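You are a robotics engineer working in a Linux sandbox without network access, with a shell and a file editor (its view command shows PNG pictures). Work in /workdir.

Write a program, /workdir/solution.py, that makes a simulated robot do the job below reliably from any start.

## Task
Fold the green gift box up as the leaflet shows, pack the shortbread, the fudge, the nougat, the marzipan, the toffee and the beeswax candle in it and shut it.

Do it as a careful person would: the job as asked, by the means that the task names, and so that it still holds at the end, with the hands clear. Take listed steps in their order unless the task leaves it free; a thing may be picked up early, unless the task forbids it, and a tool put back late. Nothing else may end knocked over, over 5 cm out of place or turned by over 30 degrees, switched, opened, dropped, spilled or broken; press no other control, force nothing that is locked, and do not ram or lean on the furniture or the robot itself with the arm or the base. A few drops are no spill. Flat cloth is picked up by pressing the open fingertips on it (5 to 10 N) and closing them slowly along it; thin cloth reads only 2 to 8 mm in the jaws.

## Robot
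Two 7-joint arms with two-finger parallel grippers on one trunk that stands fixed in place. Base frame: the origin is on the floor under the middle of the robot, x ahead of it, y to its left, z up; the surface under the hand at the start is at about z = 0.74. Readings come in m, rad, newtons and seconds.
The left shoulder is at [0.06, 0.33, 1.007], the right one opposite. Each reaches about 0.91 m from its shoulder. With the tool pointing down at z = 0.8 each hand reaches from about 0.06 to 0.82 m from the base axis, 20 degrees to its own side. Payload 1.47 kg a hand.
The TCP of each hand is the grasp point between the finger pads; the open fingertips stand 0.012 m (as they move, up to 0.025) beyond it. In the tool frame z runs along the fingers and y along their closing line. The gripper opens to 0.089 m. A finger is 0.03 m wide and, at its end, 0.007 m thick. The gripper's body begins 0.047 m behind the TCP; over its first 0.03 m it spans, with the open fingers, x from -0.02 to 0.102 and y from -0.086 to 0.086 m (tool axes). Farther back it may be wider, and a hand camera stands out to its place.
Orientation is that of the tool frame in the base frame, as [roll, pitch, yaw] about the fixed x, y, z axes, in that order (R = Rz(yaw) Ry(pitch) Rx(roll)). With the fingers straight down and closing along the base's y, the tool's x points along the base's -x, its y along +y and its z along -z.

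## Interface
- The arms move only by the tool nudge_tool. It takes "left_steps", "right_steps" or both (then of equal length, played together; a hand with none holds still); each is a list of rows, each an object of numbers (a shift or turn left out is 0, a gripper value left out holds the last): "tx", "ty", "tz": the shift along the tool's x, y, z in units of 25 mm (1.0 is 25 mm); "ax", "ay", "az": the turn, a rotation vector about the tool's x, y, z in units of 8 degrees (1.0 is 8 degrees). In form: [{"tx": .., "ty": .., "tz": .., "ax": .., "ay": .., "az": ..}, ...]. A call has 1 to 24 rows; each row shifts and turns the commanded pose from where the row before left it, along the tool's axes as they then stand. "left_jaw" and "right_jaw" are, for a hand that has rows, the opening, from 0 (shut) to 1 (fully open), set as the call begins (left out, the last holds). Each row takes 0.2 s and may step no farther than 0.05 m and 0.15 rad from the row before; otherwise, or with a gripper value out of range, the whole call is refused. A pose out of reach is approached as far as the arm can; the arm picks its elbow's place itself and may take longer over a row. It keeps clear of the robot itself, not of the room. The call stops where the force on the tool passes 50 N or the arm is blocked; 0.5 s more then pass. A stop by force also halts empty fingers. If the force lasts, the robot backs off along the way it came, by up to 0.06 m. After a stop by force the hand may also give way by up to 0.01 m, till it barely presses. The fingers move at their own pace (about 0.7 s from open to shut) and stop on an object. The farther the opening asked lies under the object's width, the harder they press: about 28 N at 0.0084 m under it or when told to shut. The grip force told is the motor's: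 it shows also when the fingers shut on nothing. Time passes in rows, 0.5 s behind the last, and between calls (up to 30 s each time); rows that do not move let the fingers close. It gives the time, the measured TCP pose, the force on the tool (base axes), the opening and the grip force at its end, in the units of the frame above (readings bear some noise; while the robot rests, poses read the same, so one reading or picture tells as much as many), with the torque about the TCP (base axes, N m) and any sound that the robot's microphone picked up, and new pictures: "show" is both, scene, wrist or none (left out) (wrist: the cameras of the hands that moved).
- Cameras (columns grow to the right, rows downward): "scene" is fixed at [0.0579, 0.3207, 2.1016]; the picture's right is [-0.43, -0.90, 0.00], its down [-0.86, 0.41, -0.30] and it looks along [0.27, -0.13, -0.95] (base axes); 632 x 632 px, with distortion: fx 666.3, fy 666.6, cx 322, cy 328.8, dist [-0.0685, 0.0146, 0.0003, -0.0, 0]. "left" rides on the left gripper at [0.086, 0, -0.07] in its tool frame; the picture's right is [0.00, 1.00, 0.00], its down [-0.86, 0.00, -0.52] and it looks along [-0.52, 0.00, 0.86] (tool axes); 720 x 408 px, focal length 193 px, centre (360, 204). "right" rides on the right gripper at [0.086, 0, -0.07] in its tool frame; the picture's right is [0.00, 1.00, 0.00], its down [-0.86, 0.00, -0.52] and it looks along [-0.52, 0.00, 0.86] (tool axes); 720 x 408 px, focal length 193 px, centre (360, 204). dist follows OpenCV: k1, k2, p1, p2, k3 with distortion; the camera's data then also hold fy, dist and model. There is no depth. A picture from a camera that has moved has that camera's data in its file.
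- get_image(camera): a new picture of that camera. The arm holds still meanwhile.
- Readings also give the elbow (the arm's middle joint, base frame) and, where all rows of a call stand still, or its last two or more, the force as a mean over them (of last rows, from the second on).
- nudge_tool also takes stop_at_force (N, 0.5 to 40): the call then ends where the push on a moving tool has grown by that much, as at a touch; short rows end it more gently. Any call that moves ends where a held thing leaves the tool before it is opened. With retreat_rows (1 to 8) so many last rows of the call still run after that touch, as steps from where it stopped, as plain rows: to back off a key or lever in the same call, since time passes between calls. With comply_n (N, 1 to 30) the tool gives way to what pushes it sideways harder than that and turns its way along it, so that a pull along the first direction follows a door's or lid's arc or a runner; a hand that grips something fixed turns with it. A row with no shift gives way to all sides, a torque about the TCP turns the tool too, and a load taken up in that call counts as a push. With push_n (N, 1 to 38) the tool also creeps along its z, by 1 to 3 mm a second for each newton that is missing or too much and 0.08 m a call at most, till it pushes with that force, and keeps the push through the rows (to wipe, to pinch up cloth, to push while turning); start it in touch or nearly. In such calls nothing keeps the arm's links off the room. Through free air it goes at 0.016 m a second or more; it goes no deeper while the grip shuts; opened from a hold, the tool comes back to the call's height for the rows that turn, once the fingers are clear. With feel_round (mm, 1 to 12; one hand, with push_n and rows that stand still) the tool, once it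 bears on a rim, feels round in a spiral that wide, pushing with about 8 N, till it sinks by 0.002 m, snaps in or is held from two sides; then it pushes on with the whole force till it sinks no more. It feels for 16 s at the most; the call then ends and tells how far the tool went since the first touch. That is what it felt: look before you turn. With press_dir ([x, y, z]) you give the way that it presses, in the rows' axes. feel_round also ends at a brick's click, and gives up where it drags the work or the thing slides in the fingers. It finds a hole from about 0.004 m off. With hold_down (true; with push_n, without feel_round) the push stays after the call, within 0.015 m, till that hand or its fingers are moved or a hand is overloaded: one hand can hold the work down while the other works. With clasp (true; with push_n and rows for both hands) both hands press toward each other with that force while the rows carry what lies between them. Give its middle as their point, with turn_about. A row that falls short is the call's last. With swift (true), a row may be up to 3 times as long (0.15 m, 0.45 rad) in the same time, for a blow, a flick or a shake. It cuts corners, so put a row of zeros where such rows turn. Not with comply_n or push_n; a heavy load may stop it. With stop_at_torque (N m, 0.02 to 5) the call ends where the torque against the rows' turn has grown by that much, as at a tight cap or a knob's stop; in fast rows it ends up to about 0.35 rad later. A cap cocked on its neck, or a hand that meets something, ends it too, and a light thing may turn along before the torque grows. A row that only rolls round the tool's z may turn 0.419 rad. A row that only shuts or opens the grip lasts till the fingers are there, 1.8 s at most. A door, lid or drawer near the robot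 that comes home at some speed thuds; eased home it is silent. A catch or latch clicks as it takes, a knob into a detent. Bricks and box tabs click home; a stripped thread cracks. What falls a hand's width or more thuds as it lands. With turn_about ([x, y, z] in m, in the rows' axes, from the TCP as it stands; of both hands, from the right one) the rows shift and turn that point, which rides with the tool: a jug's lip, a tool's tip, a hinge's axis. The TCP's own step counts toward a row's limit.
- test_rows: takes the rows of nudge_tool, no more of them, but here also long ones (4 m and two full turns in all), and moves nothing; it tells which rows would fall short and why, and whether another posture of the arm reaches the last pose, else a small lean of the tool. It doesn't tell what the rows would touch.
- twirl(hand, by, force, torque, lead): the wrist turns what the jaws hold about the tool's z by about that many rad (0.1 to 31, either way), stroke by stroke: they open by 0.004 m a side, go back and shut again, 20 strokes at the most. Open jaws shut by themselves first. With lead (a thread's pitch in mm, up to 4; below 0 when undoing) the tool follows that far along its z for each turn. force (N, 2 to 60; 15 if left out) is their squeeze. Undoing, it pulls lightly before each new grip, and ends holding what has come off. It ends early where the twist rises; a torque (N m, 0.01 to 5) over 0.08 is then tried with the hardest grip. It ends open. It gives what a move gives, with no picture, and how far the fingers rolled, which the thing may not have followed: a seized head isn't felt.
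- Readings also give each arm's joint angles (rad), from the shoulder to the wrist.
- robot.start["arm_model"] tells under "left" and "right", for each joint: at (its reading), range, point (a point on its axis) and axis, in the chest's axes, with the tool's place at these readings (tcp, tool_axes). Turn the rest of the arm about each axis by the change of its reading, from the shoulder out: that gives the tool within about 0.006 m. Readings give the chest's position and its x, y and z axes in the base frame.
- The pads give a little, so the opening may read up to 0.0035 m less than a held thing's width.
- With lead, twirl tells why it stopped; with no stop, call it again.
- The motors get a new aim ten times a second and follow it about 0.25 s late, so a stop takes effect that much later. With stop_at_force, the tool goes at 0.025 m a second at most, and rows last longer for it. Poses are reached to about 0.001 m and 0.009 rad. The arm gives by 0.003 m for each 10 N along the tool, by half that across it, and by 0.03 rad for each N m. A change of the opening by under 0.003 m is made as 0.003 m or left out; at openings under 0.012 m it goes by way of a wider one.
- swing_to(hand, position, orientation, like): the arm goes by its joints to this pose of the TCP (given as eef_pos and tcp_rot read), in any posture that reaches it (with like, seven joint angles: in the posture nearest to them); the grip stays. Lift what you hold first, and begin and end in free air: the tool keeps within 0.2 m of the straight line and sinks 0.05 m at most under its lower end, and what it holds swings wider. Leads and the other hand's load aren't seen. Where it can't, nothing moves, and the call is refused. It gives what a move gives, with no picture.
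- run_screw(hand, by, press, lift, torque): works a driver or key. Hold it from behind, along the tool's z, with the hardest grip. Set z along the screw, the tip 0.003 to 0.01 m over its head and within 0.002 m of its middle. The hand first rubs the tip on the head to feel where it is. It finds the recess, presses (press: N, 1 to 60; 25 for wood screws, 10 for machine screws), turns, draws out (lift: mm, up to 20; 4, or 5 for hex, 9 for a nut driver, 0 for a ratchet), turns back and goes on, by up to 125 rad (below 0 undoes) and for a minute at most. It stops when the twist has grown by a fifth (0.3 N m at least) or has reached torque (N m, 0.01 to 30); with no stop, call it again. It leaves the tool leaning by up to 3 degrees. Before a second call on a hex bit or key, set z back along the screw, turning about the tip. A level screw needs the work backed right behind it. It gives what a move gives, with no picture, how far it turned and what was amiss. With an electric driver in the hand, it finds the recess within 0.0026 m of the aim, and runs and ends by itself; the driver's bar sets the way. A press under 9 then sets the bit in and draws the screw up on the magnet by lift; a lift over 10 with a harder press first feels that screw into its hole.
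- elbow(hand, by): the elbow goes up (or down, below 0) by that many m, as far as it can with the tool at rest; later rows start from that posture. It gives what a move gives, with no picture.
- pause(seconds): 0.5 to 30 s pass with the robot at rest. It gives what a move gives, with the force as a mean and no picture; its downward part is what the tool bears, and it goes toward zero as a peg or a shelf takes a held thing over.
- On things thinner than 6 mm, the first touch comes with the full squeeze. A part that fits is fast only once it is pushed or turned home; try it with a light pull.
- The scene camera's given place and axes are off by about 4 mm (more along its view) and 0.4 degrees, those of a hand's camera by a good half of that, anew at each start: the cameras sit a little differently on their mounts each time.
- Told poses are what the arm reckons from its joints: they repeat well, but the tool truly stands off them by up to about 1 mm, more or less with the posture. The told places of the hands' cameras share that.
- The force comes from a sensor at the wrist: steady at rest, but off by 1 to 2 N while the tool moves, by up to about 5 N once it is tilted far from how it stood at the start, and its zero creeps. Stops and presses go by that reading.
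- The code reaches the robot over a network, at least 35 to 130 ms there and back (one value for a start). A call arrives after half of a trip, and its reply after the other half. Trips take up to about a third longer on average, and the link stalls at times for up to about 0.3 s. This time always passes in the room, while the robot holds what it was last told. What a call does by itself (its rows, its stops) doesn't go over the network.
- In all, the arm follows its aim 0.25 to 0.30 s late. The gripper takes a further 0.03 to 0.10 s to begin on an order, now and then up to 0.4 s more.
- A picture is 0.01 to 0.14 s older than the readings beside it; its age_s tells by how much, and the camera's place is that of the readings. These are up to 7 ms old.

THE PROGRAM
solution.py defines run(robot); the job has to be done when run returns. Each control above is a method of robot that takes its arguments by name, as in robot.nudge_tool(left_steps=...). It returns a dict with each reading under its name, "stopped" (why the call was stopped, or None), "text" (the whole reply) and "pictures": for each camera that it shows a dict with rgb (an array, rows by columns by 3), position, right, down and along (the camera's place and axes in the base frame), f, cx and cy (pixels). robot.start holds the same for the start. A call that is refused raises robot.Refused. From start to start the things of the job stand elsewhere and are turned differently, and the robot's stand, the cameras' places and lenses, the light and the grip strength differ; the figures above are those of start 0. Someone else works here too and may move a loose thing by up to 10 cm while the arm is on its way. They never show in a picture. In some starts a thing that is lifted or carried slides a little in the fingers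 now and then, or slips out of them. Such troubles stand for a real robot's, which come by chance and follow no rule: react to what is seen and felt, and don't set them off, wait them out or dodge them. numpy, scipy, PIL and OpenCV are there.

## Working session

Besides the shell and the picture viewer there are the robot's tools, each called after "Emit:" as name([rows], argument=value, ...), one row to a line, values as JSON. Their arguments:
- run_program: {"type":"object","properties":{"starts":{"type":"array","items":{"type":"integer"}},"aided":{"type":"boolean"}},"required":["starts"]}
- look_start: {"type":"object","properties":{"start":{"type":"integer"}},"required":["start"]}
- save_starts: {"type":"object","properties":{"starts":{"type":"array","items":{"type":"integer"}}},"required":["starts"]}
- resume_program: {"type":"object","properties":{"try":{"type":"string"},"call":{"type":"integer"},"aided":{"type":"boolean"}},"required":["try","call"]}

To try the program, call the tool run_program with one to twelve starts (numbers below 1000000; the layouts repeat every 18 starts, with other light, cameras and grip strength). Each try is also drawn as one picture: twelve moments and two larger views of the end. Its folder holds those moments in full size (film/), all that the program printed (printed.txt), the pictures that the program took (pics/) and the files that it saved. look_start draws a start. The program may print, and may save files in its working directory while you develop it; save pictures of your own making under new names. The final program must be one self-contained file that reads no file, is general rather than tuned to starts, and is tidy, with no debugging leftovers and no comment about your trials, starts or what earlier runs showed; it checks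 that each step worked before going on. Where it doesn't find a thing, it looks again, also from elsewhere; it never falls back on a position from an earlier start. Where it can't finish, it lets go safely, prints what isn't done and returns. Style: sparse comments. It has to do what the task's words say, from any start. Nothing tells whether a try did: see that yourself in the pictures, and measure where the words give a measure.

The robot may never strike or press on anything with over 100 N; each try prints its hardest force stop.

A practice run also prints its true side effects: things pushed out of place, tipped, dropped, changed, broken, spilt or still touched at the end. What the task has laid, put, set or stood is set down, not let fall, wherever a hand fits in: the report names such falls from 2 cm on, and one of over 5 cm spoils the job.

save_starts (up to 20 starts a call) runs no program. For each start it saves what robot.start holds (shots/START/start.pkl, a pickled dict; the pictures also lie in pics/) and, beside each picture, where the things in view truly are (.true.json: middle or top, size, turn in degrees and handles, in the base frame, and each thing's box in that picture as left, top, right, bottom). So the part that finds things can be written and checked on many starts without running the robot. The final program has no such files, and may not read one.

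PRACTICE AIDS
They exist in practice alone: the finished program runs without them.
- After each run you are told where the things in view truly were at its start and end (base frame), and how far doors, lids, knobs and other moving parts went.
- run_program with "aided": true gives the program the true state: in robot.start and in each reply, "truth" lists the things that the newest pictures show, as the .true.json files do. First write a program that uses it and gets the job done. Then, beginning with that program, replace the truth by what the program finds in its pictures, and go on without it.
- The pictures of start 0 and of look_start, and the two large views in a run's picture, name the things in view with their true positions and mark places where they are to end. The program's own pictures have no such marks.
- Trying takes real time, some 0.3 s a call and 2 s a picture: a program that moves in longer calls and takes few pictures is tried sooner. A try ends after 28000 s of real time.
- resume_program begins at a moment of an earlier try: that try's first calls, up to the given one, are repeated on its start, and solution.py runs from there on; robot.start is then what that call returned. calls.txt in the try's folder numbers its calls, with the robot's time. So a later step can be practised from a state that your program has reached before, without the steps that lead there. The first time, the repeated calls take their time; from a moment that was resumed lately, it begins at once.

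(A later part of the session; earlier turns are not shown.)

```bash
cd /workdir; cat src/d_bench.py
```

```text
Way = namedtuple('Way', 'hand jaw keys detail cost')
# To slide the box: where a wall is pinched, the azimuth along that wall, and the x, y and yaw that suit both arms best.
MOORINGS = {'front wall': (V(0, -0.0735, 0.028), 0, V(0.47, 0.02, 8)), 'near side': (V(-HALF_U, 0, 0.028), 270, V(0.47, 0.14, 8))}
SPRUNG = {'front wall': 52, 'wall top': 47, 'inner wall': 70}


class Bench:
    """Keeps track of the box and the things, and brings the hands to their work."""

    def __init__(self, robot):
        self.robot, self.g, self.eyes = robot, Hands(robot), Eyes(robot.start)
        self.box, self.things, self.held, self.last_seen = self.eyes.box, {}, None, None
        self.doing, self.creases = 'finding the box', ['near side']
        self.moored, self.locked, self.fallen = {}, False, None
        self.chosen, self.spoilt = None, []

    @property
    def centre(self):
        return V(*self.box.state[:2], TABLE)

    @property
    def axes(self):
        return rot(UP, self.box.state[2])

    def P(self, p, M, point=TIP):
        """The TCP pose that puts a point of the tool at p; p and M are in the box's frame."""
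        M = self.axes @ M
        return self.centre + self.axes @ np.asarray(p, float) - M @ point, M

    def local(self, p):
        return (p - self.centre) @ self.axes

    def at(self, h, point=TIP):
        p, M = self.g.pose(h)
        return self.local(p + M @ point)

    def force(self, h):
        return self.g.wrench(h)[:3] @ self.axes

    def pictures(self, hands=(L, R)):
        return [view for h in hands for view in self.eyes.views(self.robot.get_image(camera=h))]

    def take_stock(self):
        """Tell the planner what stands on the table."""
        rim, things = self.box.outline(), [t.middle for t in self.things.values()]
        high = np.r_[0, np.flatnonzero(rim[:, 2] > TABLE + 0.01)[::2]]
        points = np.vstack([rim[high]] + things)
        self.g.obstacles = points, points, np.repeat((0.002, 0.028), (len(high), len(things)))
        self.g.yielding = np.r_[self.box.hangs_on(self.creases[0])[high], np.zeros(len(things))]
        for h in (L, R):
            self.g.straighten(h)

    def weigh(self, ways):
        """Make the ways dearer that have been broken off more than once."""
        for way in ways:
            times = sum(old.hand == way.hand and np.trace(old.keys[0][1].T @ way.keys[0][1]) > 2.98 for old in self.spoilt)
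            yield way._replace(cost=way.cost + 0.25 * max(0, times - 1))

    def go(self, ways, stay=None):
        """Choose the best of some ways to do a thing and take the hand to its first pose."""
        g, best = self.g, (-9, None, None, 0)
        self.take_stock()
        hopes = [(g.glance(way.hand, way.keys, way.jaw)[0], way) for way in self.weigh(ways)]
        for hope, way in sorted(((s - way.cost, way) for s, way in hopes if s > 0.1), key=lambda x: -x[0])[:25]:
            if hope < best[0] + 0.1:
                break
            score, moves, state = g.plan([(way.hand, way.keys[0], way.jaw)], stay=stay)
            if score > 0:
                score = min(score, g.rate(way.hand, way.keys, way.jaw, state)[0])
            if score > 0.1 and score - way.cost > best[0]:
                best = score - way.cost, way, moves, score
        if best[1] is None:
            raise Stopped('there is no free way for a hand')
        note(f'arrange {best[1].hand} score {best[3]:.2f} cost {best[1].cost:.2f} 0 moves {len(best[2])} {np.round(split(self.axes.T @ best[1].keys[0][1])[1])}')  # DEV
        self.chosen = best[1]
        return self.chosen if g.travel(best[2]) else None

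    def look_down(self, h, place, height, turn=0):
        """Take a hand to where its camera overlooks a place."""
        cams = [(90 if h == L else 270) + turn + t for t in (0, 30, -30, 60, -60)]
        shifts = [V(x, y, 0) for x in (0, 0.06, -0.06, -0.12) for y in (0, 0.08, -0.08)]
        self.go([Way(h, WMAX, [(V(*place[:2], TABLE + height) + 0.04 * az(cam) + d, ori(cam))], None, 0.04 * i + 3 * np.linalg.norm(d))
                 for i, cam in enumerate(cams) for d in shifts])

    def survey(self):
        """Find the blank, learn how the hand cameras sit, and map the table around it."""
        g, eyes, box = self.g, self.eyes, self.box
        first, waiting = eyes.views(self.robot.start), [L, R]
        g.move({h: [(np.maximum(p, V(-9, -9, 1.07)), M)] for h, (p, M) in g.cmd.items()})
        for h, y in ((L, 0.32), (R, -0.22), (L, 0.36), (R, -0.26)):
            if h in waiting and g.swing(h, (V(0.46, y, 1.07), ori(90 if h == L else 285))):
                waiting.remove(h)
        if waiting:
            raise Failed('the arms cannot take up their posture')
        views = self.pictures()
        box.state[:3] = 0.47, 0.17, 0
        box.state = eyes.fit(eyes.search(views + first, 0.27, 60), views, box.spread(0))
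        self.find_things(THINGS, views[1:])
        g.fence = eyes.back_line(views + first, self.things)
        # The leaflet behind the blank leans well back; what stands beside it may be nearly upright.
        g.slopes = np.interp(g.fence[:, 1] - (self.centre + self.axes @ V(0, 0.066, 0))[1], (-0.13, -0.11), (0.14, 0.5))
        for _ in range(3):
            views = []
            for turn, height in ((45, 0.2), (-35, 0.16)):
                self.look_down(L, self.centre + self.axes @ V(0, 0.13, 0), height, turn)
                self.look_down(R, self.centre + self.axes @ V(0, -0.09, 0), height, -turn)
                views += self.pictures()
                self.find_things(THINGS.keys() - self.things.keys(), views[-1:])
            box.state = eyes.fit(eyes.search(views[2:], 0.15, 30), views, box.spread(0), calibrate=True)
            self.last_seen = box.state.copy()
            self.seen('survey', views)  # DEV
            if all(eyes.fits(box.state, [view]) for view in views):
                return
        raise Failed('the flat box is not found')

    def gauge(self, h, spot):
        """Press on the flat card to learn by how much a hand's told height is off."""
        turns = [(ori(t + (90 if h == L else 270)), abs(t) / 600) for t in range(-90, 91, 30)]
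        M = self.go([Way(h, 0, self.stance(spot, M), M, cost) for M, cost in turns]).detail
        self.confirm()
        self.hold(h, spot, M, 12)
        self.g.rise[h] += np.clip(CARD - 0.0002 - self.at(h)[2], -0.004, 0.004)
        note('rise', h, self.g.rise[h])  # DEV
        self.g.sync(h)
        self.let_go()
        return True

    def find_things(self, names, views):
        for name in names:
            thing = self.eyes.find(name, views, self.centre - V(0, 0.24, 0), 0.36)
            self.spotted(name, views, thing)  # DEV
            if thing.score > 0.6:
                self.things[name] = thing

    def update(self, state):
        """Take the box to be in a new state; what is packed goes with it."""
        turn, inside = state[2] - self.box.state[2], {name: self.local(t.middle) for name, t in self.things.items() if self.packed(name)}
        self.box.state = state
        for name, p in inside.items():
            self.things[name] = self.things[name]._replace(middle=self.centre + self.axes @ p, yaw=self.things[name].yaw + turn)

    def see(self, *folded):
        """Look where the box is and how its creases stand; those named may be at any angle.
        Tells whether it has moved, or the hands had to move for a better view."""
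        eyes, box = self.eyes, self.box
        for turn in (0, 40, -40, 80):
            views = self.pictures()
            state = eyes.track(box.state, views, folded)
            if not eyes.fits(state, views, 3.5):
                rocked, halves = box.state.copy(), [box.slot('base'), box.slot('back wall')]
                rocked[halves] = rocked[halves[::-1]]
                guesses = eyes.search(views, 0.14, 35), rocked, self.last_seen, np.r_[state[:3], self.last_seen[3:]]
                state = max([state] + [eyes.track(guess, views, folded) for guess in guesses], key=lambda s: eyes.score(s, views) + 8 * (s is state))
            doubt = False
            if self.locked and not self.sprung():
                sprung = state.copy()
                sprung[[box.slot(name) for name in SPRUNG]] = list(SPRUNG.values())
                state = max(state, eyes.track(sprung, views, ()), key=lambda s: eyes.score(s, views) + 16 * (s is state))
                doubt = turn == 0 and state[box.slot('front wall')] < 70
            self.seen(folded, views, state)  # DEV
            if eyes.fits(state, views) and not doubt:
                moved = turn != 0 or (np.abs(state - box.state)[:3] > (0.012, 0.012, 4)).any()
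                self.update(state)
                self.last_seen = state.copy()
                if moved:
                    self.let_go()
                return moved
            folded = box.names
            self.let_go()
            for h, v in ((L, 0.13), (R, -0.1)):
                if h != self.g.carrying:
                    self.look_down(h, self.centre + V(0, v, 0), 0.24, turn)
        raise Failed('the box is not recognised')

    def stance(self, spot, M):
        pose = self.P(spot, M, lowest(M))
        return [raised(pose, 0.06), pose]

    def stances(self, spots):
        turns = ((0, 0), (0, -35), (0, 35), (60, -35), (-60, 35), (60, 0), (-60, 0), (90, -70), (-90, 70))
        return {h: [((*spot, CARD), ori(to + cam, lean, to + off)) for lean in (25, 33) for cam, off in turns for spot in spots[h]]
                for h, to in ((L, 90), (R, 270)) if h in spots}

    def pair(self, ways, stances):
        """The best pair of a way to work and a stance for the other hand, with the moves that lead there."""
        g, rated, pairs = self.g, {}, []
        self.take_stock()
        for h in {OTHER[way.hand] for way in ways}:
            options = [(s, 0.15 + 0.002 * i) for i, s in enumerate(stances[h])]
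            if self.held and self.held[0] == h and any(self.held[1] == s[0] for s in stances[h]):
                options.append((self.held[1:], 0))
            rated[h] = [(s, cost) + g.glance(h, self.stance(*s)[1:], 0) for s, cost in options]
        for way in self.weigh(ways):
            score, body = g.glance(way.hand, way.keys, way.jaw, folding=True)
            mine = [(min(score, steady, segment_gaps(body, other).min() / 0.025), cost, s)
                    for s, cost, steady, other in rated[OTHER[way.hand]] if min(score, steady) > 0.1]
            pairs += sorted(((hope - cost - way.cost, cost, way, s) for hope, cost, s in mine if hope > 0), key=lambda x: -x[0])[:5]
        best = -9, None
        for hope, cost, way, s in sorted(pairs, key=lambda x: -x[0])[:30]:
            if hope < best[0] + 0.1:
                break
            holder, stance = OTHER[way.hand], self.stance(*s)
            work = [(holder, stance, 0)] * (cost > 0) + [(way.hand, way.keys, way.jaw)]
            score, moves, state = g.plan([(h, poses[0], w) for h, poses, w in work],
                                         self.held[0] if cost and self.held else None, None if cost else holder)
            for h, poses, w in work:
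                if score > 0:
                    more, state = g.rate(h, poses, w, state, folding=h != holder)
                    score = min(score, more)
            if score > 0.15 and score - cost - way.cost > best[0]:
                best = score - cost - way.cost, way, s, cost > 0, moves
                kept = score, cost  # DEV
        if best[1] is None:
            raise Stopped('the arms cannot reach this fold')
        note(f'arrange {best[1].hand} score {kept[0]:.2f} cost {best[1].cost:.2f} {kept[1]:.2f} moves {len(best[4])} hold {best[2][0]} {np.round(split(best[2][1])[1])} {np.round(np.degrees(split(best[2][1])[0]))}')  # DEV
        return best[1:]

    def arrange(self, ways, stances, force=23):
        """Take one hand to its work and hold the box down with the other."""
        way, stance, anew, moves = self.pair(ways, stances)
        self.chosen = way
        if anew:
            self.let_go()
        self.g.travel(moves)
        self.confirm()
        self.hold(OTHER[way.hand], *stance, force)
        if anew:
            self.confirm()
        return way

    def confirm(self):
        if self.see() or self.sprung():
            raise Stopped('the box has moved or sprung open')

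    def sprung(self):
        return self.locked and self.box['front wall'] < 70

    def hold(self, h, spot, M, force):
        g, pose = self.g, self.stance(spot, M)[1]
        # An arm that gives by much more than this counts as blocked.
        force = min(force, 0.033 / np.linalg.norm(g.loaded(h, pose, UP, lowest(M))[0] - pose[0]))
        if not self.held:
            g.move({h: [raised(pose, 0.04), raised(pose, 0.006)]})
            g.tare(h)
            g.move({h: [pose, g.loaded(h, pose, force * UP, lowest(M))]}, step=0.005)
        self.held = h, spot, M
        for _ in range(3):
            self.rep(h, 'hold', lowest(M))  # DEV
            lack = force - g.wrench(h)[2]
            if abs(lack) < 4:
                return
            g.move({h: [g.loaded(h, g.cmd[h], lack * UP, lowest(M))]}, step=0.005)
        raise Stopped('the box cannot be held down')

    def let_go(self):
        if self.held:
            h, self.held = self.held[0], None
            pose = self.g.pose(h)
            self.g.move({h: [pose, raised(pose, 0.004), raised(pose, 0.06)]})

    def holds(self, h, force=2.5):
        return self.g.last[h + '_finger_force'] > force and self.g.width(h) > 0.012

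    def back_off(self):
        """Set down what is carried, open the fingers and lift both hands off the work."""
        g, h = self.g, self.g.carrying
        if h and self.holds(h):
            g.move({h: [g.shifted(h, (0.007 - self.at(h)[2]) * UP)]}, step=0.01, stop_at_force=5)
        g.carrying = self.held = None
        for h in (R, L):
            pose, w = g.pose(h), g.width(h)
            p, M = raised(pose, np.clip(0.13 - self.at(h)[2], 0.01, 0.1))
            g.move({h: [pose] * 3 + [(p, M), (0.9 * p + 0.1 * g.park(h)[0], M)]}, step=0.015, jaw={h: np.clip(w + 0.015, 0.04, WMAX) * (w > 0.002)})

    def berth(self, wish):
        """The place (x, y, yaw) nearest to wish that the box can be slid to with room to work around it."""
        start, rim = self.box.state[:3], self.local(self.box.outline()[::2])

        def gaps(place):
            P = rim @ rot(UP, place[2]).T + V(*place[:2], TABLE)
            things = [t.beside(P).min() for name, t in self.things.items() if not self.packed(name)]
            return V(min(things, default=1), (self.g.back(P[:, 1]) - P[:, 0]).min())

        def cost(place):
            lack = np.maximum(0, (0.024, 0.05) - gaps(place)) / 0.012
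            return (((place - wish) / (0.1, 0.1, 15)) ** 2).sum() + lack @ lack + np.abs(place - start) @ (4, 4, 0.02)

        depth, least = max(0.262, self.g.back(start[1]) - start[0]), np.minimum(gaps(start) - 0.001, 0.006)
        places = [start + (x, y, yaw) for x in np.linspace(-0.08, 0.08, 17) for y in np.linspace(-0.135, 0.06, 14) for yaw in range(-24, 25, 4)]
        for place in sorted((p for p in places if self.g.back(start[1]) - p[0] <= depth + 1e-6), key=cost):
            if all((gaps(start + t * (place - start)) >= least).all() for t in (0.2, 0.4, 0.6, 0.8, 1)):
                return place

    def packed(self, name):
        return name in self.things and (np.abs(self.local(self.things[name].middle)[:2]) < (0.08, 0.055)).all()

    def moor(self):
        """Bring the box to a good place to work at, unless it still lies where it was last brought to."""
        box = self.box
        wall = next((name for name in MOORINGS if box[name] > 74 and box['base'] + box['lid'] < 12), None)
        if wall and (np.abs(box.state[:3] - self.moored.get(wall, np.inf)) > (0.03, 0.04, 10)).any():
            try:
                self.slide(*MOORINGS[wall])
            finally:
                self.moored = {wall: box.state[:3].copy()}

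    def slide(self, p, along, wish):
        """Pinch an upright wall at p and slide the box over the table towards the place wished for."""
        g, shift = self.g, self.berth(wish) - self.box.state[:3]
        note('berth', self.box.state[:3], shift)  # DEV
        if (np.abs(shift) < (0.008, 0.02, 5)).all():
            return

        def poses(M, part):
            turns = [(t * V(*shift[:2], 0), rot(UP, t * shift[2])) for t in np.linspace(0, part, 5)]
            return [self.P(d @ self.axes + turn @ p, turn @ M) for d, turn in turns]

        self.let_go()
        turns = [(ori(cam, lean, to), lean / 100) for cam in (along, along + 180) for lean, to in ((0, 0), (12, along), (12, along + 180))]
        way = self.go([Way(h, 0.04, [raised(poses(M, part)[0], 0.045)] + poses(M, part), (M, part), cost + 0.8 * (1 - part) + 0.1 * (h == L))
                       for h in (L, R) for M, cost in turns for part in (1, 0.5)])
        self.confirm()
        h, path = way.hand, poses(*way.detail)
        g.move({h: [raised(path[0], 0.035), path[0]]}, step=0.02)
        g.grip(h, 0)
        self.rep(h, 'pinch')  # DEV
        g.move({h: path[1:]}, step=0.012)
        g.grip(h, 0.04)
        g.move({h: [raised(path[-1], 0.06)]})
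        self.update(np.r_[self.box.state[:3] + way.detail[1] * shift, self.box.state[3:]])
        self.confirm()
```

```bash
cd /workdir; sed -n 1,300p src/e_job.py
```

```text
# A point of the crease, the azimuth in which the flap lies from it, its length, and how far it is folded over.
# The tuck is creased only lightly: its spring is what keeps the lid shut.
FLAPS = {'near side': (V(-HALF_U, -0.005, 0), 180, 0.049, 169), 'far side': (V(HALF_U, 0.005, 0), 0, 0.049, 169),
         'near wing': (V(-0.0925, 0.205, 0), 180, 0.04, 169), 'far wing': (V(0.0925, 0.205, 0), 0, 0.04, 169),
         'inner wall': (V(0, -0.128, 0), 270, 0.05, 140), 'tuck': (V(0, 0.269, 0), 90, 0.041, 100)}
SLOTS = {'shortbread': (-0.052, 0.03), 'fudge': (0.002, 0.033), 'nougat': (0.052, 0.03),
         'marzipan': (0.002, -0.03), 'toffee': (-0.05, -0.031), 'beeswax candle': (0.053, -0.031)}
FRONT, BACK = V(0, -HALF_V, CARD / 2), V(0, HALF_V, CARD / 2)


def flap_turn(out, cam, skew, tilt):
    return rot(az(out), skew) @ ori(cam, tilt, out)


def pad(M, out, w):
    """The lower corner of the pad that lies towards azimuth out."""
    return V(lowest(M)[0], np.sign(M[:, 1] @ az(out)) * w / 2, tip_ext(w))


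class Job(Bench):
    def expect(self, angles):
        for name, angle in angles.items():
            for full in self.box.names:
                if full.endswith(name):
                    self.box[full] = angle

    def until(self, what, step, *args):
        """Repeat a step till it reports that it has worked."""
        note('STEP', what, args[:1])  # DEV
        mishap, self.spoilt = None, []
        for attempt in range(8):
            try:
                self.doing = what
                if mishap:
                    self.back_off()
                    self.see(*self.creases)
                    if attempt in (2, 5):
                        self.moored.clear()
                if self.sprung():
                    self.locked = False
                    self.until('locking the front wall again', self.roll)
                self.doing, mishap = what, None
                self.moor()
                if step(*args):
                    return
            except Stopped as why:
                mishap = why
                self.spoilt.append(self.chosen)
            note('RETRY', str(mishap)[:40])  # DEV
        raise Failed(mishap or 'repeating it does not help')

    def check(self, angles):
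        """Look at the creases in work, which should now stand at about these angles."""
        self.expect(angles)
        self.see(*self.creases)

    def lift_edge(self, h, hinge, out, length, M, rest, force=15, w=0.055):
        """Bear on a flap's cut edge with one pad and take it up along its arc. Returns where its crease was felt."""
        g, o, tip = self.g, az(out), pad(M, out, w)
        inward = lambda a: (M.T @ -radial(out, a)).tolist()

        def arc(goal, rows):
            d = self.at(h, touch) - hinge
            now = np.degrees(np.arctan2(d[2], o @ d))
            load = lambda a: self.axes @ (radial(out, a) * force - radial(out, a + 90) * 4 * np.clip((a - rest) / 15, 0, 1))
            path = [g.loaded(h, self.P(hinge + length * radial(out, a), M, touch), load(a), touch)[0] for a in np.linspace(now, goal, rows + 1)]
            g.move({h: [g.shifted(h, x - path[0]) for x in path[1:]]}, push_n=force, press_dir=inward((now + goal) / 2 - 5))
            self.rep(h, f'a{goal}', touch)  # DEV

        for dip in (0.0009, 0.002, 0.003):
            touch = tip - V(0, 0, length * np.sin(D(rest)))
            p = hinge + o * (length * np.cos(D(rest)) + 0.004) - dip * UP
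            g.move({h: [self.P(hinge + o * (length + 0.004) + 0.005 * UP, M, tip)]})
            g.tare(h)
            g.move({h: [self.P(p, M, tip), self.P(p - 0.007 * o, M, tip)]}, step=0.003)
            self.rep(h, 'in', touch)  # DEV
            g.move({h: [g.shifted(h, 0.0003 * k * UP) for k in range(1, 4)]}, push_n=force + 1, press_dir=inward(rest))
            self.rep(h, 'in', touch)  # DEV
            if self.force(h) @ o > 0.4 * force:
                hinge = hinge + o * np.clip(o @ (self.at(h, touch) - hinge) - length + 0.002, -0.003, 0.003) * (rest == 0)
                arc(42, 5)
            bears = self.force(h) @ radial(out, 42) > 0.4 * force and self.at(h, touch)[2] > 0.015
            if bears:
                arc(72, 3)
            p, high = self.at(h, tip), length + 0.012
            g.move({h: [self.P(x, M, tip) for x in (p, V(*p[:2], high) + 0.01 * o, hinge + o * (length + 0.004) + high * UP)]}, step=0.015)
            if bears:
                break
            rest = max(rest, 3)
        return hinge

    def over(self, hinge, out, length, cam, skew, tilt, a):
        """The back of the shut fingers against a flap that stands at angle a."""
        M = flap_turn(out, cam, skew, np.interp(a, (40, 120), (3, tilt)))
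        back = V(lowest(M)[0], -np.sign(M[:, 1] @ az(out)) * 0.007, TIP[2])
        return self.P(hinge + CARD / 2 * (UP + radial(out, a - 90)) + 0.675 * length * radial(out, a), M, back)

    def squash(self, hinge, out, length, cam, skew, tilt):
        M = flap_turn(out, cam, skew, min(tilt, 14))
        return [self.P(hinge + CARD / 2 * UP + r * length * radial(out, a) + n * radial(out, a - 90), M, lowest(M))
                for a, r, n in ((135, 0.65, 0.003), (150, 0.78, 0.0015), (160, 0.82, 0.0015), (169, 0.82, 0.0015))]

    def flap(self, name, spots, least):
        """Fold a flap up and well over, as it springs back."""
        g, (hinge, out, length, most) = self.g, FLAPS[name]
        if self.box['back wall'] > 20:
            self.level('back wall')
        far, self.creases = 135 if most > 150 else most, [name] + [name[:-4] + ear for ear in ('front ear', 'back ear') if 'side' in name]
        ways = []
        for skew, tilt, h, cam in product((0, 12, -12, 24, -24), (25, 13), [OTHER[h] for h in spots], (out + 90, out - 90)):
            M, how = flap_turn(out, cam, skew, 7), (hinge, out, length, cam, skew, tilt)
            edge = hinge + az(out) * (length + 0.004)
            keys = [self.P(p, M, pad(M, out, 0.055)) for p in (edge + 0.06 * UP, edge, hinge + length * radial(out, 85))]
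            keys += [self.over(*how, a) for a in (90, far)] + self.squash(*how)[-1:] * (most > 150)
            ways.append(Way(h, 0.055, keys, how[3:], (abs(skew) + 25 - tilt) / 60 + 0.02 * ((az(cam)[1] > 0.5) == (h == R))))
        way = self.arrange(ways, self.stances(spots), 31)
        h, (cam, skew, tilt) = way.hand, way.detail
        if self.box[name] < 25:
            hinge = self.lift_edge(h, hinge, out, length, flap_turn(out, cam, skew, 7), max(0, self.box[name] - 3))
        M, p, how = flap_turn(out, cam, skew, 3), hinge + az(out) * (length + 0.008), (hinge, out, length, cam, skew, tilt)
        g.move({h: [self.P(p + (length + 0.011) * UP, M)] * 2 + [self.P(p + 0.01 * UP, M, V(lowest(M)[0], 0, TIP[2]))]}, jaw={h: 0}, step=0.02)
        g.move({h: [self.over(*how, a) for a in np.linspace(27, far, 8)]}, step=0.012)
        self.rep(h, 'over')  # DEV
        if most > 150:
            g.move({h: self.squash(*how)}, step=0.005)
            self.rep(h, 'squash', snap=True)  # DEV
        g.wait(2 if most > 150 else 0.5)
        back = [self.over(*how, a) for a in np.linspace(far - 20, 62, 5)]
        g.move({h: back + [raised(back[-1], 0.045)] * 2}, step=0.015)
        self.check({name: 66, 'wall top': 6} if name == 'inner wall' else dict(zip(self.creases, (0.53 * most, -37, -37))))
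        return self.box[name] > least

    def ear_pose(self, su, sv, M, a):
        e = V(-su * np.sin(D(a)), sv * np.cos(D(a)), 0)
        n = V(-su * np.cos(D(a)), -sv * np.sin(D(a)), 0)
        stand = CARD / 2 + 0.015 * abs(M[:, 0] @ n) + 0.007 * abs(M[:, 1] @ n) + max(0, -0.022 * M[:, 2] @ n)
        slant = np.interp(a, (-58, -35), (0.004, 0))
        z = np.interp(a, (40, 100), (0.007, 0.019)) + (M @ (TIP - lowest(M)))[2]
        return self.P(V(su * HALF_U, sv * 0.0733, z) + 0.04 * e - (stand + slant) * n, M)

    def ear(self, su, sv):
        """Sweep an ear round; low down, so that the side does not give way instead."""
        end, out = 'far' if su > 0 else 'near', 90 - 90 * su
        # A back ear that springs back much beyond square digs into the back wall as that rises.
        most = 174 if sv > 0 else 163
        name = f"{end} {'back' if sv > 0 else 'front'} ear"
        self.creases = name, end + ' side'
        ways = []
        for (h, own), to in product(((L, 90), (R, 270)), [out + su * sv * t for t in (0, 35, 70, -30)]):
            for cam, lean in [(own + t, 10) for t in (0, 45, -45, 90, -90)] + [(to + t, 20) for t in (180, 0, 150, 210)]:
                M = ori(cam, lean, to)
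                keys = [self.ear_pose(su, sv, M, a) for a in (-58, -20, 20, 60, 110, most)]
                cost = lean / 200 + 0.05 * (1 - az(cam) @ az(own)) + 0.1 * (1 - az(to) @ az(out + su * sv * 15))
                ways.append(Way(h, 0, [raised(keys[0], 0.06)] + keys + [raised(keys[3], 0.065)], M, cost))
        way = self.arrange(ways, self.stances({L: [(0, 0.05), (0.045, 0.02), (0.04, 0.15)], R: [(0, -0.05), (-0.035, -0.02), (-0.06, -0.115)]}))
        g, h, at = self.g, way.hand, lambda a: self.ear_pose(su, sv, way.detail, a)
        note('ear', su, sv, np.round(split(way.detail)[1]), np.round(np.degrees(split(way.detail)[0])))  # DEV
        g.move({h: [at(-58)]}, step=0.025)
        g.move({h: [at(a) for a in np.linspace(-38, most, 11)] + [at(most)] * 2}, step=0.018)
        self.rep(h, 'ear')  # DEV
        g.move({h: [at(a) for a in (140, 115, 90, 72)] + [raised(at(72), 0.06)] * 2}, step=0.02)
        self.check({name: 82, end + ' side': self.box[end + ' side'] - 5})
        return self.box[name] > 68

    def front_wall(self):
        """Take the front wall by its creased inner wall and stand it up."""
        g, box, self.creases = self.g, self.box, ('front wall', 'inner wall')
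        first = min(box['front wall'], 60)
        slope = np.clip(first + box['wall top'] + box['inner wall'], 75, 100)

        def grasp(cam, skew, a, r=0.025):
            b = np.interp(a, (first, 91), (slope, 90))
            return self.P(FRONT + 0.0515 * radial(270, a) + r * radial(270, b), flap_turn(270, cam, skew, 90 - b))

        ways = [Way(R, 0.045, [grasp(cam, skew, first, 0.07), grasp(cam, skew, first), grasp(cam, skew, 91)], (cam, skew), abs(skew) / 60)
                for skew in (0, -10, -20, 10) for cam in (0, 180)]
        cam, skew = self.arrange(ways, self.stances({L: [(0, 0.05)]})).detail
        g.move({R: [grasp(cam, skew, first)]}, step=0.02)
        g.grip(R, 0)
        self.rep(R, f'pinch {g.width(R)}')  # DEV
        g.move({R: [grasp(cam, skew, a) for a in np.linspace(first, 91, 8)[1:]]}, step=0.008)
        self.rep(R, 'raised')  # DEV
        g.wait(2)
        M = flap_turn(270, cam, skew, 0)
        g.move({R: [g.cmd[R], self.P(V(0, -0.095, 0.08), M), self.P(V(0, -0.105, 0.115), M)]}, jaw={R: 0.05}, step=0.012)
        self.check({'front wall': 46, 'wall top': 6, 'inner wall': 30})
        return box['front wall'] > 30

    def roll(self):
        """One finger rolls the inner wall over the front ears and down; the other keeps the front wall upright."""
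        if any(map(self.packed, THINGS)):
            raise Failed('the packed things are in the way')
        if self.box['base'] > 8:
            self.level('base')
        g, box, w, self.creases = self.g, self.box, 0.043, ('front wall', 'inner wall')
        approach = (-0.145, 0.115, 20), (-0.14, 0.072, 30), (-0.118, 0.072, 35), (-0.092, 0.078, 38), (-0.062, 0.076, 40)
        if sum(box[name] for name in SPRUNG) > 132:
            approach = (-0.12, 0.115, 20), (-0.1, 0.06, 38), (-0.08, 0.058, 40), (-0.066, 0.059, 40), (-0.054, 0.063, 40)

        def path(cam, skew):
            turns = [(V(0, v, z), flap_turn(270, cam, skew, tilt)) for v, z, tilt in approach + (
                (-0.0425, 0.065, 34), (-0.0405, 0.052, 25), (-0.046, 0.038, 11), (-0.053, 0.0305, 0))]
            return [self.P(p, M, pad(M, 90, w) * (0, 1, 1)) for p, M in turns]

        ways = [Way(R, w, path(cam, skew), (cam, skew), abs(skew) / 60) for skew in (0, -10, -20, 10) for cam in (0, 180)]
        cam, skew = self.arrange(ways, self.stances({L: [(0, 0.05)]})).detail
        M, way = flap_turn(270, cam, skew, 0), path(cam, skew)
        g.move({R: way[:2]})
        g.move({R: way[2:5]}, step=0.008)
        # The crease yields slowly; till it has, the fingertip gives way instead.
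        for ease in [[]] + [way[7:3:-1]] * 3:
            g.move({R: ease + way[5:6]}, step=0.008)
            g.move({R: way[6:]}, step=0.002)
            self.rep(R, 'roll', pad(M, 90, w) * (0, 1, 1), snap=True)  # DEV
            if self.at(R, pad(M, 90, w) * (0, 1, 1))[2] < 0.0365:
                break
        for v, z, jaw in ((-0.069, 0.026, 0.03), (-0.0705, 0.022, 0.021), (-0.0725, 0.02, 0.013), (-0.0734, 0.02, 0)):
            self.straddle(V(0, v, z), M, jaw)
        latched = g.width(R) < 0.022 and self.latch(M, ori(cam, 12, 180))
        g.grip(R, 0.04)
        g.move({R: [g.shifted(R, 0.085 * UP)] * 2})
        self.check(dict(zip(('front wall', 'wall top', 'inner wall', 'front ear', 'side'), (90, 82, 98, 90, 89) if latched else (51, 8, 61, 82, 85))))
        self.locked = bool(box['front wall'] > 80 and box['wall top'] + box['inner wall'] > 150)
        return self.locked

    def straddle(self, p, M, jaw):
        self.g.move({R: [self.P(p, M, V(0, 0, tip_ext(jaw)))] * 3}, jaw={R: jaw}, step=0.01)
        self.rep(R, f"w {jaw} {self.g.width(R)} {self.g.last['right_finger_force']}", snap=jaw == 0)  # DEV
        return self.g.last['text'].count('click')

    def latch(self, upright, M):
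        """The right hand squeezes the double wall at its foot again and again while the left bears on its top, till the tabs click."""
        g = self.g
        self.straddle(V(0, -0.069, 0.022), upright, 0.02)
        for v, jaw in ((-0.069, 0.02), (-0.0725, 0), (-0.0725, 0.0125)):
            self.straddle(V(-0.05, v, 0.011), M, jaw)
        self.let_go()
        self.expect({'front wall': 90, 'wall top': 55, 'inner wall': 121, 'front ear': 90, 'side': 88})
        views = self.pictures()
        state = self.eyes.track(self.box.state, views, ())
        self.seen((), views, state)  # DEV
        self.box.state = state
        poses = [self.P(V(0.08, -0.0715, 0.05), N, lowest(N))
                 for N in (ori(to + cam, lean, to) for to, lean, cam in product((10, 30, 55, 80), (25, 33), (0, 60, -60, 90, -90)))]
        pose = self.go([Way(L, 0, [raised(p, 0.03), p], p, 0.01 * i) for i, p in enumerate(poses)], R).detail
        g.move({L: [raised(pose, 0.008)]})
        g.tare(L)
        clicks = 0
        for down, inward in ((0.003, 0.001), (0.008, 0.003), (0.012, 0.005), (0.015, 0.006), (0.018, 0.007), (0.021, 0.008)):
            g.move({L: [(pose[0] + self.axes @ V(0, inward, -down), pose[1])]}, step=0.003)
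            self.rep(L, f'press {down}', lowest(pose[1]))  # DEV
            clicks += g.last['text'].count('click')
            if g.wrench(L)[2] > 31:
                break
        for _ in range(6):
            done = clicks > 1
            clicks += self.straddle(V(-0.05, -0.0715, 0.011), M, 0.016) + self.straddle(V(-0.05, -0.073, 0.011), M, 0)
            self.rep(L, 'L', lowest(pose[1]))  # DEV
            if done:
                break
        self.straddle(V(-0.05, -0.0725, 0.011), M, 0.016)
        borne = g.wrench(L)[2] > 15
        g.move({L: [pose, raised(pose, 0.05)]})
        return clicks > 0 or borne

    def back_wall(self):
        """Crease the back wall by tipping the tray up over it; the tray stays tipped and the lid flat."""
        for su, name in ((-1, 'near back ear'), (1, 'far back ear')):
            if self.box[name] < 76:
                self.until('folding an ear again', self.ear, su, 1)
        if self.box['back wall'] > 20:
            self.level('back wall')
        g, box, corner, self.creases = self.g, self.box, V(-0.015, 0, TIP[2]), ('base', 'back wall')
        first = box['base'] + box['back wall']
        first *= first > 8

        def at(M, a, gap=0):
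            heel = max(0, -0.03 * M[:, 0] @ radial(270, a))
            return self.P(BACK + (0.1551 + heel + gap) * radial(270, a) + 0.033 * radial(270, a + 90), M, corner)

        turns = [(ori(270, lean, 270), cost) for lean, cost in ((20, 0), (12, 0.2), (28, 0.2))]
        ways = [Way(R, 0, [raised(at(M, 0, 0.008), 0.05)] + [at(M, a) for a in (0, 30, 60, 93)], M, cost) for M, cost in turns]
        stances = [((0, 0.112, CARD), ori(90 + cam, 33, 90 + off)) for cam, off in ((0, 0), (0, 20), (0, -20), (30, 0), (-30, 0))]
        M = self.arrange(ways, {L: stances}, 28).detail
        bear = lambda a: g.loaded(R, at(M, a), self.axes @ radial(270, a) * 9, corner)
        g.move({R: [at(M, first, 0.008), at(M, first, 0.002)]}, step=0.02)
        g.move({R: [bear(first)]}, step=0.003)
        self.rep(R, 'bear', corner)  # DEV
        g.move({R: [bear(a) for a in np.linspace(first, 91, 20)]})
        self.rep(R, 'tipped', corner, snap=True)  # DEV
        g.wait(2)
        g.move({R: [at(M, a, -0.001) for a in (80, 65, 50)] + [at(M, 45, 0.02)] + [raised(at(M, 45, 0.02), 0.04)] * 2}, step=0.02)
        self.check({'base': 38, 'back wall': 0})
        return box['base'] > 25

    def level(self, half):
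        """Press the lid or the tray on to the table, so that the other rises. The tray is pressed on its double wall, which seats that."""
        g, self.creases, tray = self.g, ('base', 'back wall'), half == 'base'
```

```bash
cd /workdir; sed -n 300,560p src/e_job.py; cat src/z_dev.py
```

```text
        g, self.creases, tray = self.g, ('base', 'back wall'), half == 'base'
        h, out, far, high, force = (R, 270, 0.1503, 0.0494, 36 if self.locked else 5) if tray else (L, 90, 0.125, 0.0015, 5)
        self.withdraw(OTHER[h])
        at = lambda M, a, gap=0: self.P(BACK + far * radial(out, a) + (high + gap) * radial(out, a + 90), M)
        turns = [(ori(out + cam, lean, out), lean / 30 + abs(cam) / 900) for lean in (0, 8, 16) for cam in (0, -45, 45)]
        tipped, bend = self.box[half], self.box['base'] + self.box['back wall']
        M = self.go([Way(h, 0, [at(M, tipped, 0.03), at(M, tipped * (not tray))], M, cost) for M, cost in turns]).detail
        self.confirm()
        g.move({h: [at(M, a, 0.005) for a in np.linspace(tipped, 0, 5)]}, step=0.012)
        g.move({h: [at(M, 0), g.loaded(h, at(M, 0, -0.001), force * UP, TIP)]}, step=0.004)
        self.rep(h, 'ridge', snap=True)  # DEV
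        g.move({h: [at(M, 0)] + [at(M, 0, 0.06)] * 2})
        self.check({'base': bend * (not tray), 'back wall': bend * tray})
        return self.box[half] < 8 and self.box['front wall'] > 80

    def grasps(self, name, views, bumps):
        """Ways to take a thing from where it lies to its slot. Where no view shows the table through it, space may be taken up."""
        g, thing, slot, ways = self.g, self.things[name], self.slot(name), []
        solid = np.vstack([self.box.outline()] + [t.outline() for other, t in self.things.items() if other != name])
        solid = np.vstack([solid - dz * UP for dz in (0, 0.02, 0.04)])
        solid = solid[solid[:, 2] > TABLE + 0.006]
        around = thing.middle + np.mgrid[-0.12:0.121:0.008, -0.12:0.121:0.008, 0.012:0.11:0.012].reshape(3, 1, -1).T
        unseen = around[~np.any([view.clear(around) for view in views], 0) & (thing.beside(around) > 0.008)]
        for turn, shift in product(range(0, 360, 30 if thing.round else 90), V(0, 1, -1) * (0.005 if thing.round else 0.01)):
            lengthwise, cam = turn % 180 == 90 and not thing.round, thing.yaw + turn
            size = thing.size[0 if lengthwise else 1]
            for lean, to in ((0, 0), (12, cam), (12, cam + 180), (20, cam + 180), (10, cam + 90), (10, cam - 90)):
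                def over(target, way):
                    M = ori(way, lean, to + way - cam)
                    p = target.middle + shift * az(way) - M @ V(0, 0, tip_ext(size))
                    return V(*p[:2], target.middle[2] + 0.0025 - M[2] @ lowest(M, size)), M

                pick = over(thing, cam)
                gap = beside_gripper(pick, size, solid).min()
                w = size + np.clip(gap, 0.007, 0.018)
                cost = (0.1 * lengthwise + 12 * abs(shift) + lean / 100 + abs(pick[1][2, 1]) + (max(0, 0.011 - gap) / 0.009) ** 2
                        + 0.12 * np.sqrt((beside_gripper(pick, w, unseen) < 0.003).sum()) + sum(0.5 * (pick[1][:, 1] @ y) ** 6 for y in bumps))
                for end in slot.yaw + V(180, 0) + 90 * lengthwise:
                    place = over(slot, end)
                    tight = 60 * max(0, 0.004 - beside_gripper(place, size, solid).min())
                    ways += [Way(h, w, [raised(pick, 0.065), pick], (size, place), cost + tight + extra - 0.04 * az(own) @ (az(cam) + az(end)))
                             for h, own, extra in ((R, 270, 0.08), (L, 90, 0.33))]
        rated = []
        for way in sorted(ways, key=lambda w: w.cost):
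            if len(rated) == 40:
                break
            score = g.glance(way.hand, way.keys, way.jaw)[0] > 0.1 and g.glance(way.hand, [raised(way.detail[1], 0.062), way.detail[1]], way.jaw)[0]
            if score > 0.15:
                twist = np.ptp([g.arm[way.hand].solve(pose, g.joints(way.hand))[6] for pose in (way.keys[0], raised(way.detail[1], 0.062))])
                rated.append(way._replace(cost=way.cost + 1 - score + 0.04 * twist))
        return rated

    def slot(self, name):
        return self.things[name]._replace(middle=self.centre + self.axes @ V(*SLOTS[name], CARD), yaw=self.box.state[2] + 90)

    def spot(self, name, views, expected, gap, span=0.025):
        """Look closely at a thing; tells whether it lies as expected."""
        thing = self.eyes.find(name, views, expected.middle, span)
        self.spotted(name, views, thing)  # DEV
        if thing.score > 0.42:
            self.things[name] = thing
        return thing.score > 0.42 and thing.near(expected, gap)

    def seek(self, name):
        """Look down on where a thing was last, and if need be all over the table. Returns the views."""
        places, views = [self.centre + V(x, y, 0) for x, y in ((0, -0.25), (0, 0), (0.08, -0.4), (-0.1, -0.3))], []
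        last = self.things.get(name)
        for place in [last.middle] + places if last else places:
            for shift in (V(0, -0.03, 0), V(0.11, 0.05, 0)):
                self.look_down(R, place + shift, 0.19, -75)
                views += self.pictures([R])
            self.things.pop(name, None)
            self.find_things([other for other in THINGS if not self.packed(other)], views[-2:])
            if last and name not in self.things:
                self.spot(name, views[-2:], last, 0, 0.055)
            if name in self.things:
                return views
        raise Stopped(f'the {name} is not found')

    def pack(self, name, bumps):
        g, self.creases = self.g, ['back wall']
        views = self.seek(name)
        there = self.things[name].near(self.slot(name), 0.012)
        if there and (name != self.fallen or len(bumps) > 1):
            return True
        self.take_stock()
        planned, box, ways = self.things[name], self.box.state[:3].copy(), self.grasps(name, views, bumps)
        if self.packed(name) and not there and all(way.cost > 1.6 for way in ways):
            return self.drag(name) and name != self.fallen
        way = self.go(ways)
        h, (size, place), (p, M) = way.hand, way.detail, way.keys[1]
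        for height, step in ((0.028, 0.02), (0, 0.005)):
            if not self.packed(name) and not self.spot(name, self.pictures([h]), planned, 0.012):
                return False
            thing = self.things[name]
            turn = rot(UP, (thing.yaw - planned.yaw + 90) % 180 - 90)
            pose = V(*thing.middle[:2], TABLE + CARD * self.packed(name) + height) + turn @ (p - planned.middle), turn @ M
            if g.move({h: [pose] * 2}, step=step, stop_at_force=8):
                bumps.append(M[:, 1])
                return False
        for w in np.arange(size - 0.005, 0.01, -0.005)[:4]:
            g.grip(h, w)
            self.rep(h, f"grip {size} {g.width(h)} {g.last[h + '_finger_force']}")  # DEV
            if self.holds(h, 7):
                break
        else:
            raise Stopped('the fingers shut on nothing')
        g.carrying, self.fallen, size = h, name, g.width(h)
        del self.things[name]
        carried = (not g.move({h: [g.shifted(h, 0.065 * UP)]}, step=0.02) and self.holds(h)
                   and self.go([Way(h, g.jaw[h], self.entry(place), None, 0)]) and self.holds(h) and self.set_down(h, place, box))
        g.carrying, self.fallen = None, None if carried else name
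        g.grip(h, size + 0.009)
        p, M = g.cmd[h]
        g.move({h: [(V(*p[:2], TABLE + 0.11), M)] * 2}, step=0.02)
        self.things[name] = thing._replace(middle=V(*p[:2], TABLE))
        return carried and self.spot(name, self.pictures([h]), self.slot(name), 0.012)

    def drag(self, name):
        """Where the fingers have no room beside a thing in the tray, slide it to its slot with their tips on its top."""
        g, thing, slot = self.g, self.things[name], self.slot(name)
        turn = 0 if thing.round else (slot.yaw - thing.yaw + 90) % 180 - 90
        on = lambda t, cam, gap=0: (V(*t.middle[:2], TABLE + CARD + t.size[2] + TIP[2] + gap), ori(cam))
        way = self.go([Way(R, 0, [on(thing, cam, 0.06), on(thing, cam), on(slot, cam + turn), on(slot, cam + turn, 0.065)], None, 0.05 * az(cam)[1])
                       for cam in thing.yaw + V(0, 90, 180, 270)])
        if g.move({R: [raised(way.keys[1], 0.003)]}, step=0.01, stop_at_force=4):
            raise Stopped(f'the {name} does not lie flat')
        g.move({R: [g.loaded(R, pose, 5 * UP, TIP) for pose in way.keys[1:3]]}, step=0.004)
        g.move({R: way.keys[2:3] * 2 + way.keys[3:] * 2}, step=0.02)
        return self.spot(name, self.pictures([R]), slot, 0.012)

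    def entry(self, place):
        """The way in over the front wall. It sinks as soon as it can, so that a thing that slips has not far to fall."""
        (p, M), v = place, self.local(place[0] + place[1] @ TIP)[1]
        stages = [(-0.12, 0.062)] + [(min(v, -0.015), 0.062)] * 2 + [(v, 0.028)]
        return [(p + self.axes @ V(0, to - v, z), M) for to, z in stages]

    def set_down(self, h, place, box):
        g = self.g
        self.see()
        turn = rot(UP, self.box.state[2] - box[2])
        place = self.centre + turn @ (place[0] - V(*box[:2], TABLE)), turn @ place[1]
        if g.move({h: self.entry(place)}, step=0.03):
            return False
        g.move({h: [raised(place, 0.008), raised(place, 0.004), raised(place, 0.002), place]}, step=0.004, stop_at_force=5)
        self.rep(h, f"set {g.width(h)} {g.last[h + '_finger_force']}")  # DEV
        return self.holds(h)

    def shut(self):
        """The left hand swings the lid over and cradles it while the right leads the tuck in behind the front wall."""
        g, w, self.creases = self.g, 0.085, ('back wall', 'lid', 'tuck')
        if self.closed():
            return True
        now = self.box['back wall'], min(self.box['lid'], 55)

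        def behind(N, wall, lid, along, gap=0):
            p = BACK + 0.0483 * radial(90, wall) + along * radial(90, wall + lid) + (CARD / 2 + gap) * radial(90, wall + lid - 90)
            return self.P(p, N, V(0, -np.sign(N[1, 1]) * (w / 2 + 0.005), tip_ext(w)))

        def cradle(N, z, v=0.079):
            return self.P(V(0, v, z), N, V(0, np.sign(N[1, 1]) * w / 2, tip_ext(w)))

        def swing(N):
            stages = ((45, 1, 0.13, 0.012), (60, 4, 0.125, 0.004), (75, 8, 0.12), (90, 12, 0.11), (90, 25, 0.1), (90, 42, 0.09), (90, 55, 0.085))
            approach = [(*now, np.interp(sum(now), (60, 145), (along, 0.085)), gap) for along, gap in ((0.19, 0.05), (0.13, 0.03), (0.13, 0.025))]
            return [behind(N, *a) for a in approach + [s for s in stages if sum(s[:2]) > sum(now)]]

        ways = [Way(L, w, [raised(swing(N)[0], 0.05)] + swing(N) + [cradle(N, 0.024)], N, 0) for N in (ori(0, 30, 90), ori(180, 30, 90))]
        N = self.arrange(ways, {R: [((0, -0.0974, 0.04), ori(270, 30, 270))]}, 11).detail
        g.move({L: swing(N)[:2]}, step=0.02)
        g.move({L: swing(N)[2:]}, step=0.012)
        self.rep(L, 'pushed', snap=True)  # DEV
        g.move({L: [cradle(N, 0.052, 0.083), cradle(N, 0.041)]}, step=0.005)
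        self.rep(L, 'cradle', snap=True)  # DEV
        at = lambda v, z: self.P(V(0, v, z), ori(270, 8, 270), V(-0.015, 0, TIP[2]))
        (p, M), self.held = g.pose(R), None
        g.move({R: [(p + self.axes @ d, M) for d in (V(0, 0, 0), V(0, -0.004, 0.002), V(0, -0.025, 0.005))] + [at(-0.105, 0.085)]}, step=0.008)
        self.rep(R, 'outside', snap=True)  # DEV
        g.move({R: [at(-0.092, 0.083), at(-0.083, 0.068), at(-0.075, 0.06), at(-0.0625, 0.056)]}, step=0.005)
        self.rep(R, 'tucked', snap=True)  # DEV
        g.move({L: [cradle(N, 0.024)]}, step=0.004)
        self.rep(L, 'down', snap=True)  # DEV
        g.move({R: [at(-0.085, 0.056), at(-0.085, 0.095), at(-0.045, 0.095), at(-0.045, 0.075)]}, step=0.01)
        self.expect({'back wall': 88, 'lid': 91, 'tuck': 87, 'back ear': 90})
        g.move({R: [at(-0.045, 0.05)]}, step=0.002)
        self.rep(R, 'home', snap=True)  # DEV
        g.move({L: [g.shifted(L, self.axes @ V(0, 0.02, 0.07))]}, step=0.015)
        g.move({R: [g.shifted(R, self.axes @ V(0, -0.04, 0.07))]}, step=0.015)
        g.wait(3)
        self.see(*self.creases)
        return self.closed()

    def closed(self):
        return self.box['back wall'] + self.box['lid'] > 176

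    def fold(self):
        base = {L: [(0.045, 0.02), (0, 0.05)], R: [(-0.035, -0.02), (0, -0.05)]}
        lid = {L: [(0, 0.2), (0.03, 0.2), (0.04, 0.24)], R: [(0, 0.17), (-0.03, 0.17), (0.03, 0.17)]}
        for h, spot in ((L, (0, 0.2, CARD)), (R, (-0.06, -0.11, CARD))):
            self.until('feeling for the card', self.gauge, h, spot)
        self.until('folding the near side', self.flap, 'near side', base, 78)
        self.until('folding the far side', self.flap, 'far side', base, 78)
        for su, sv in ((1, 1), (-1, 1), (-1, -1), (1, -1)):
            self.until('folding an ear', self.ear, su, sv)
        self.until('creasing the inner wall', self.flap, 'inner wall', {L: [(0, 0.05)]}, 45)
        self.until('raising the front wall', self.front_wall)
        self.until('locking the front wall', self.roll)
        self.until('seating the front wall', self.level, 'base')
        self.until('creasing the back wall', self.back_wall)
        for name, least in (('far wing', 84), ('near wing', 84), ('tuck', 30)):
            self.until(f'folding the {name}', self.flap, name, lid, least)
        self.until('setting the tray down', self.level, 'base')

    def fill(self):
        missing = list(THINGS)
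        for _ in range(3):
            for name in missing:
                self.until(f'packing the {name}', self.pack, name, [])
            self.look_down(R, self.centre + self.axes @ V(0, 0.06, 0), 0.17)
            views = self.pictures([R])
            missing = [name for name in THINGS if not self.spot(name, views, self.slot(name), 0.018)]
            if not missing:
                return
        raise Failed('not seen in the box: ' + ', '.join(missing))

    def withdraw(self, *hands):
        self.let_go()
        for h in hands:
            self.go([Way(h, self.g.jaw[h], [self.g.park(h)], None, 0)])


def run(robot):
    job = Job(robot)
    try:
        job.survey()
        job.fold()
        job.fill()
        job.until('shutting the lid', job.shut)
        job.withdraw(L, R)
        note('DONE')  # DEV
    except (Failed, robot.Refused) as why:
        note('FAILED', why)  # DEV
        print(f'Not done: {job.doing} and all that follows ({why}).')
        with suppress(Failed, robot.Refused):
            job.back_off()


import pickle, time
np.set_printoptions(precision=3, suppress=True, linewidth=200)
_f = open('log.txt', 'w')
_h = open('hist.pkl', 'wb')
TRUTH, CALLS, FRESH = {}, [0], set()
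NAMES = {'left side': 'near side', 'right side': 'far side', 'left front ear': 'near front ear', 'right front ear': 'far front ear',
         'left back ear': 'near back ear', 'right back ear': 'far back ear', 'left lid wing': 'near wing', 'right lid wing': 'far wing', 'lid flap': 'tuck'}
SNAP = True


def note(*a):
    _f.write(' '.join(str(x) for x in a) + '\n'); _f.flush()


def keep(*a):
    pickle.dump(a, _h); _h.flush()


def learn(o):
    for t in o.get('truth', []) or []:
        n = t['name'][15:] if 'now' in t else t['name']
        TRUTH[NAMES.get(n, n)] = t; FRESH.add(NAMES.get(n, n))


def trace(g, control, args):
    o = g.last; CALLS[0] += 1; FRESH.clear()
    for l in o['text'].split('\n'):
        if l.strip() and not l.startswith(('clock', 'left_', 'right_', 'chest', 'stopped in', 'left joints', 'right joints')) and ('stops so far' not in l or o['stopped']): note('   |', l[:220])
    if o['stopped']: note('   stopped:', o['stopped'][:150])
    keep('call', CALLS[0], control, {k: v for k, v in args.items() if 'steps' not in k}, {k: v for k, v in o.items() if k not in ('pictures', 'text', 'truth')})
    gap = segment_gaps(*[g.arm[h].capsules(g.joints(h), g.width(h)) for h in (L, R)]).min()
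    if gap < 0.008: note(f'   GAP {gap:.3f}')


def short(n):
    return n if ' ' not in n else ''.join(w[0] for w in n.split()) + ('g' if 'wing' in n else '')


def angles():
    return ' '.join(f"{short(n)}={t['now']:.0f}" for n, t in sorted(TRUTH.items()) if n in FRESH and 'now' in t and abs(t['now']) > 0.5)


def _pictures(s, hands=(L, R)):
    views = []
    for h in hands:
        o = s.robot.get_image(camera=h); CALLS[0] += 1; learn(o); views += s.eyes.views(o)
        views[-1].number = CALLS[0]
    return views


def cams(views):
    return [(v.hand, getattr(v, 'number', 0), {k: x for k, x in v.picture.items() if k != 'rgb'}) for v in views]


def _rep(s, h, tag='', point=TIP, snap=False):
    if snap and SNAP and TRUTH and not DRY(s):
        views = s.pictures([R if h == R or tag in ('pushed', 'cradle', 'down') else L])
        keep('snap', CALLS[0], tag, cams(views), s.box.state.copy(), dict(TRUTH), set(FRESH), dict(s.eyes.mount), s.eyes.gain)
    note(f"#{CALLS[0]} {tag} t={s.g.last['clock']} {h[0]} p={np.round(s.at(h, point) * 1000, 1)} F={np.round(s.force(h), 1)} ", angles())


def DRY(s):
    return getattr(s.robot, 'dry', False) is True


def true_state(s):
    x = s.box.state.copy(); b = TRUTH['green gift box']
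    for n in s.box.names:
        if n in FRESH and (s.box[n] or abs(TRUTH[n]['now']) > 3): x[s.box.slot(n)] = TRUTH[n]['now']
    x[:3] = *b['centre'][:2], b['yaw']
    if b['tilt'] > 5:
        x[:2] -= HALF_V * (1 - np.cos(D(b['tilt']))) * az(b['yaw'] + 90)[:2]
        x[s.box.slot('base')] = b['tilt']; x[s.box.slot('back wall')] = 0
    return x


def _seen(s, folded, views, state=None):
    if DRY(s): return None
    st = s.box.state if state is None else state
    keep('see', CALLS[0], folded, cams(views), s.box.state.copy(), dict(TRUTH), set(FRESH), dict(s.eyes.mount), s.eyes.gain)
    keep('job', CALLS[0], {n: tuple(t) for n, t in s.things.items()}, s.held, (s.g.fence, s.g.slopes), dict(s.g.cmd), dict(s.g.jaw), dict(s.g.zero), st, dict(s.g.rise))
    text = f"#{CALLS[0]} see {folded} t={s.g.last['clock']} agree={s.eyes.agreement(st, views).sum(1).round()} d={((st - s.box.state)[:3] * (1000, 1000, 1)).round(1)}"
    if not TRUTH:
        note(text, ' '.join(f'{short(n)}={st[s.box.slot(n)]:.0f}' for n in s.box.names if st[s.box.slot(n)]))
        return state
    x = true_state(s); e = st - x
    note(text, 'err', (e[:3] * (1000, 1000, 1)).round(1), ' '.join(f'{short(n)}={x[i]:.0f}' + (f'({e[i]:+.0f})' if abs(e[i]) > 3 else '') + '?' * (n not in FRESH and n != 'base') for n in s.box.names for i in [s.box.slot(n)] if st[i] or x[i]))


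def _spotted(s, name, views, sighting):
    if DRY(s): return
    keep('spot', CALLS[0], name, cams(views), s.box.state.copy(), dict(TRUTH), set(FRESH), dict(s.eyes.mount), s.eyes.gain, tuple(sighting))
    text = f'#{CALLS[0]} spot{len(views)} {name.split()[-1]} {sighting.score:.2f} local {(s.local(sighting.middle) * 1000).round(1)} {sighting.yaw}' + ' SIDE' * (sighting.size != THINGS[name])
    if name in FRESH:
        t = TRUTH[name]; text += f" err {((sighting.middle[:2] - t['centre'][:2]) * 1000).round(1)} {(sighting.yaw - t['yaw'] + 90) % 180 - 90:.0f} tilt {t['tilt']} z {t['foot_top_z']}"
    note(text)


Bench.rep, Bench.seen, Bench.pictures, Bench.spotted = _rep, _seen, _pictures, _spotted
```

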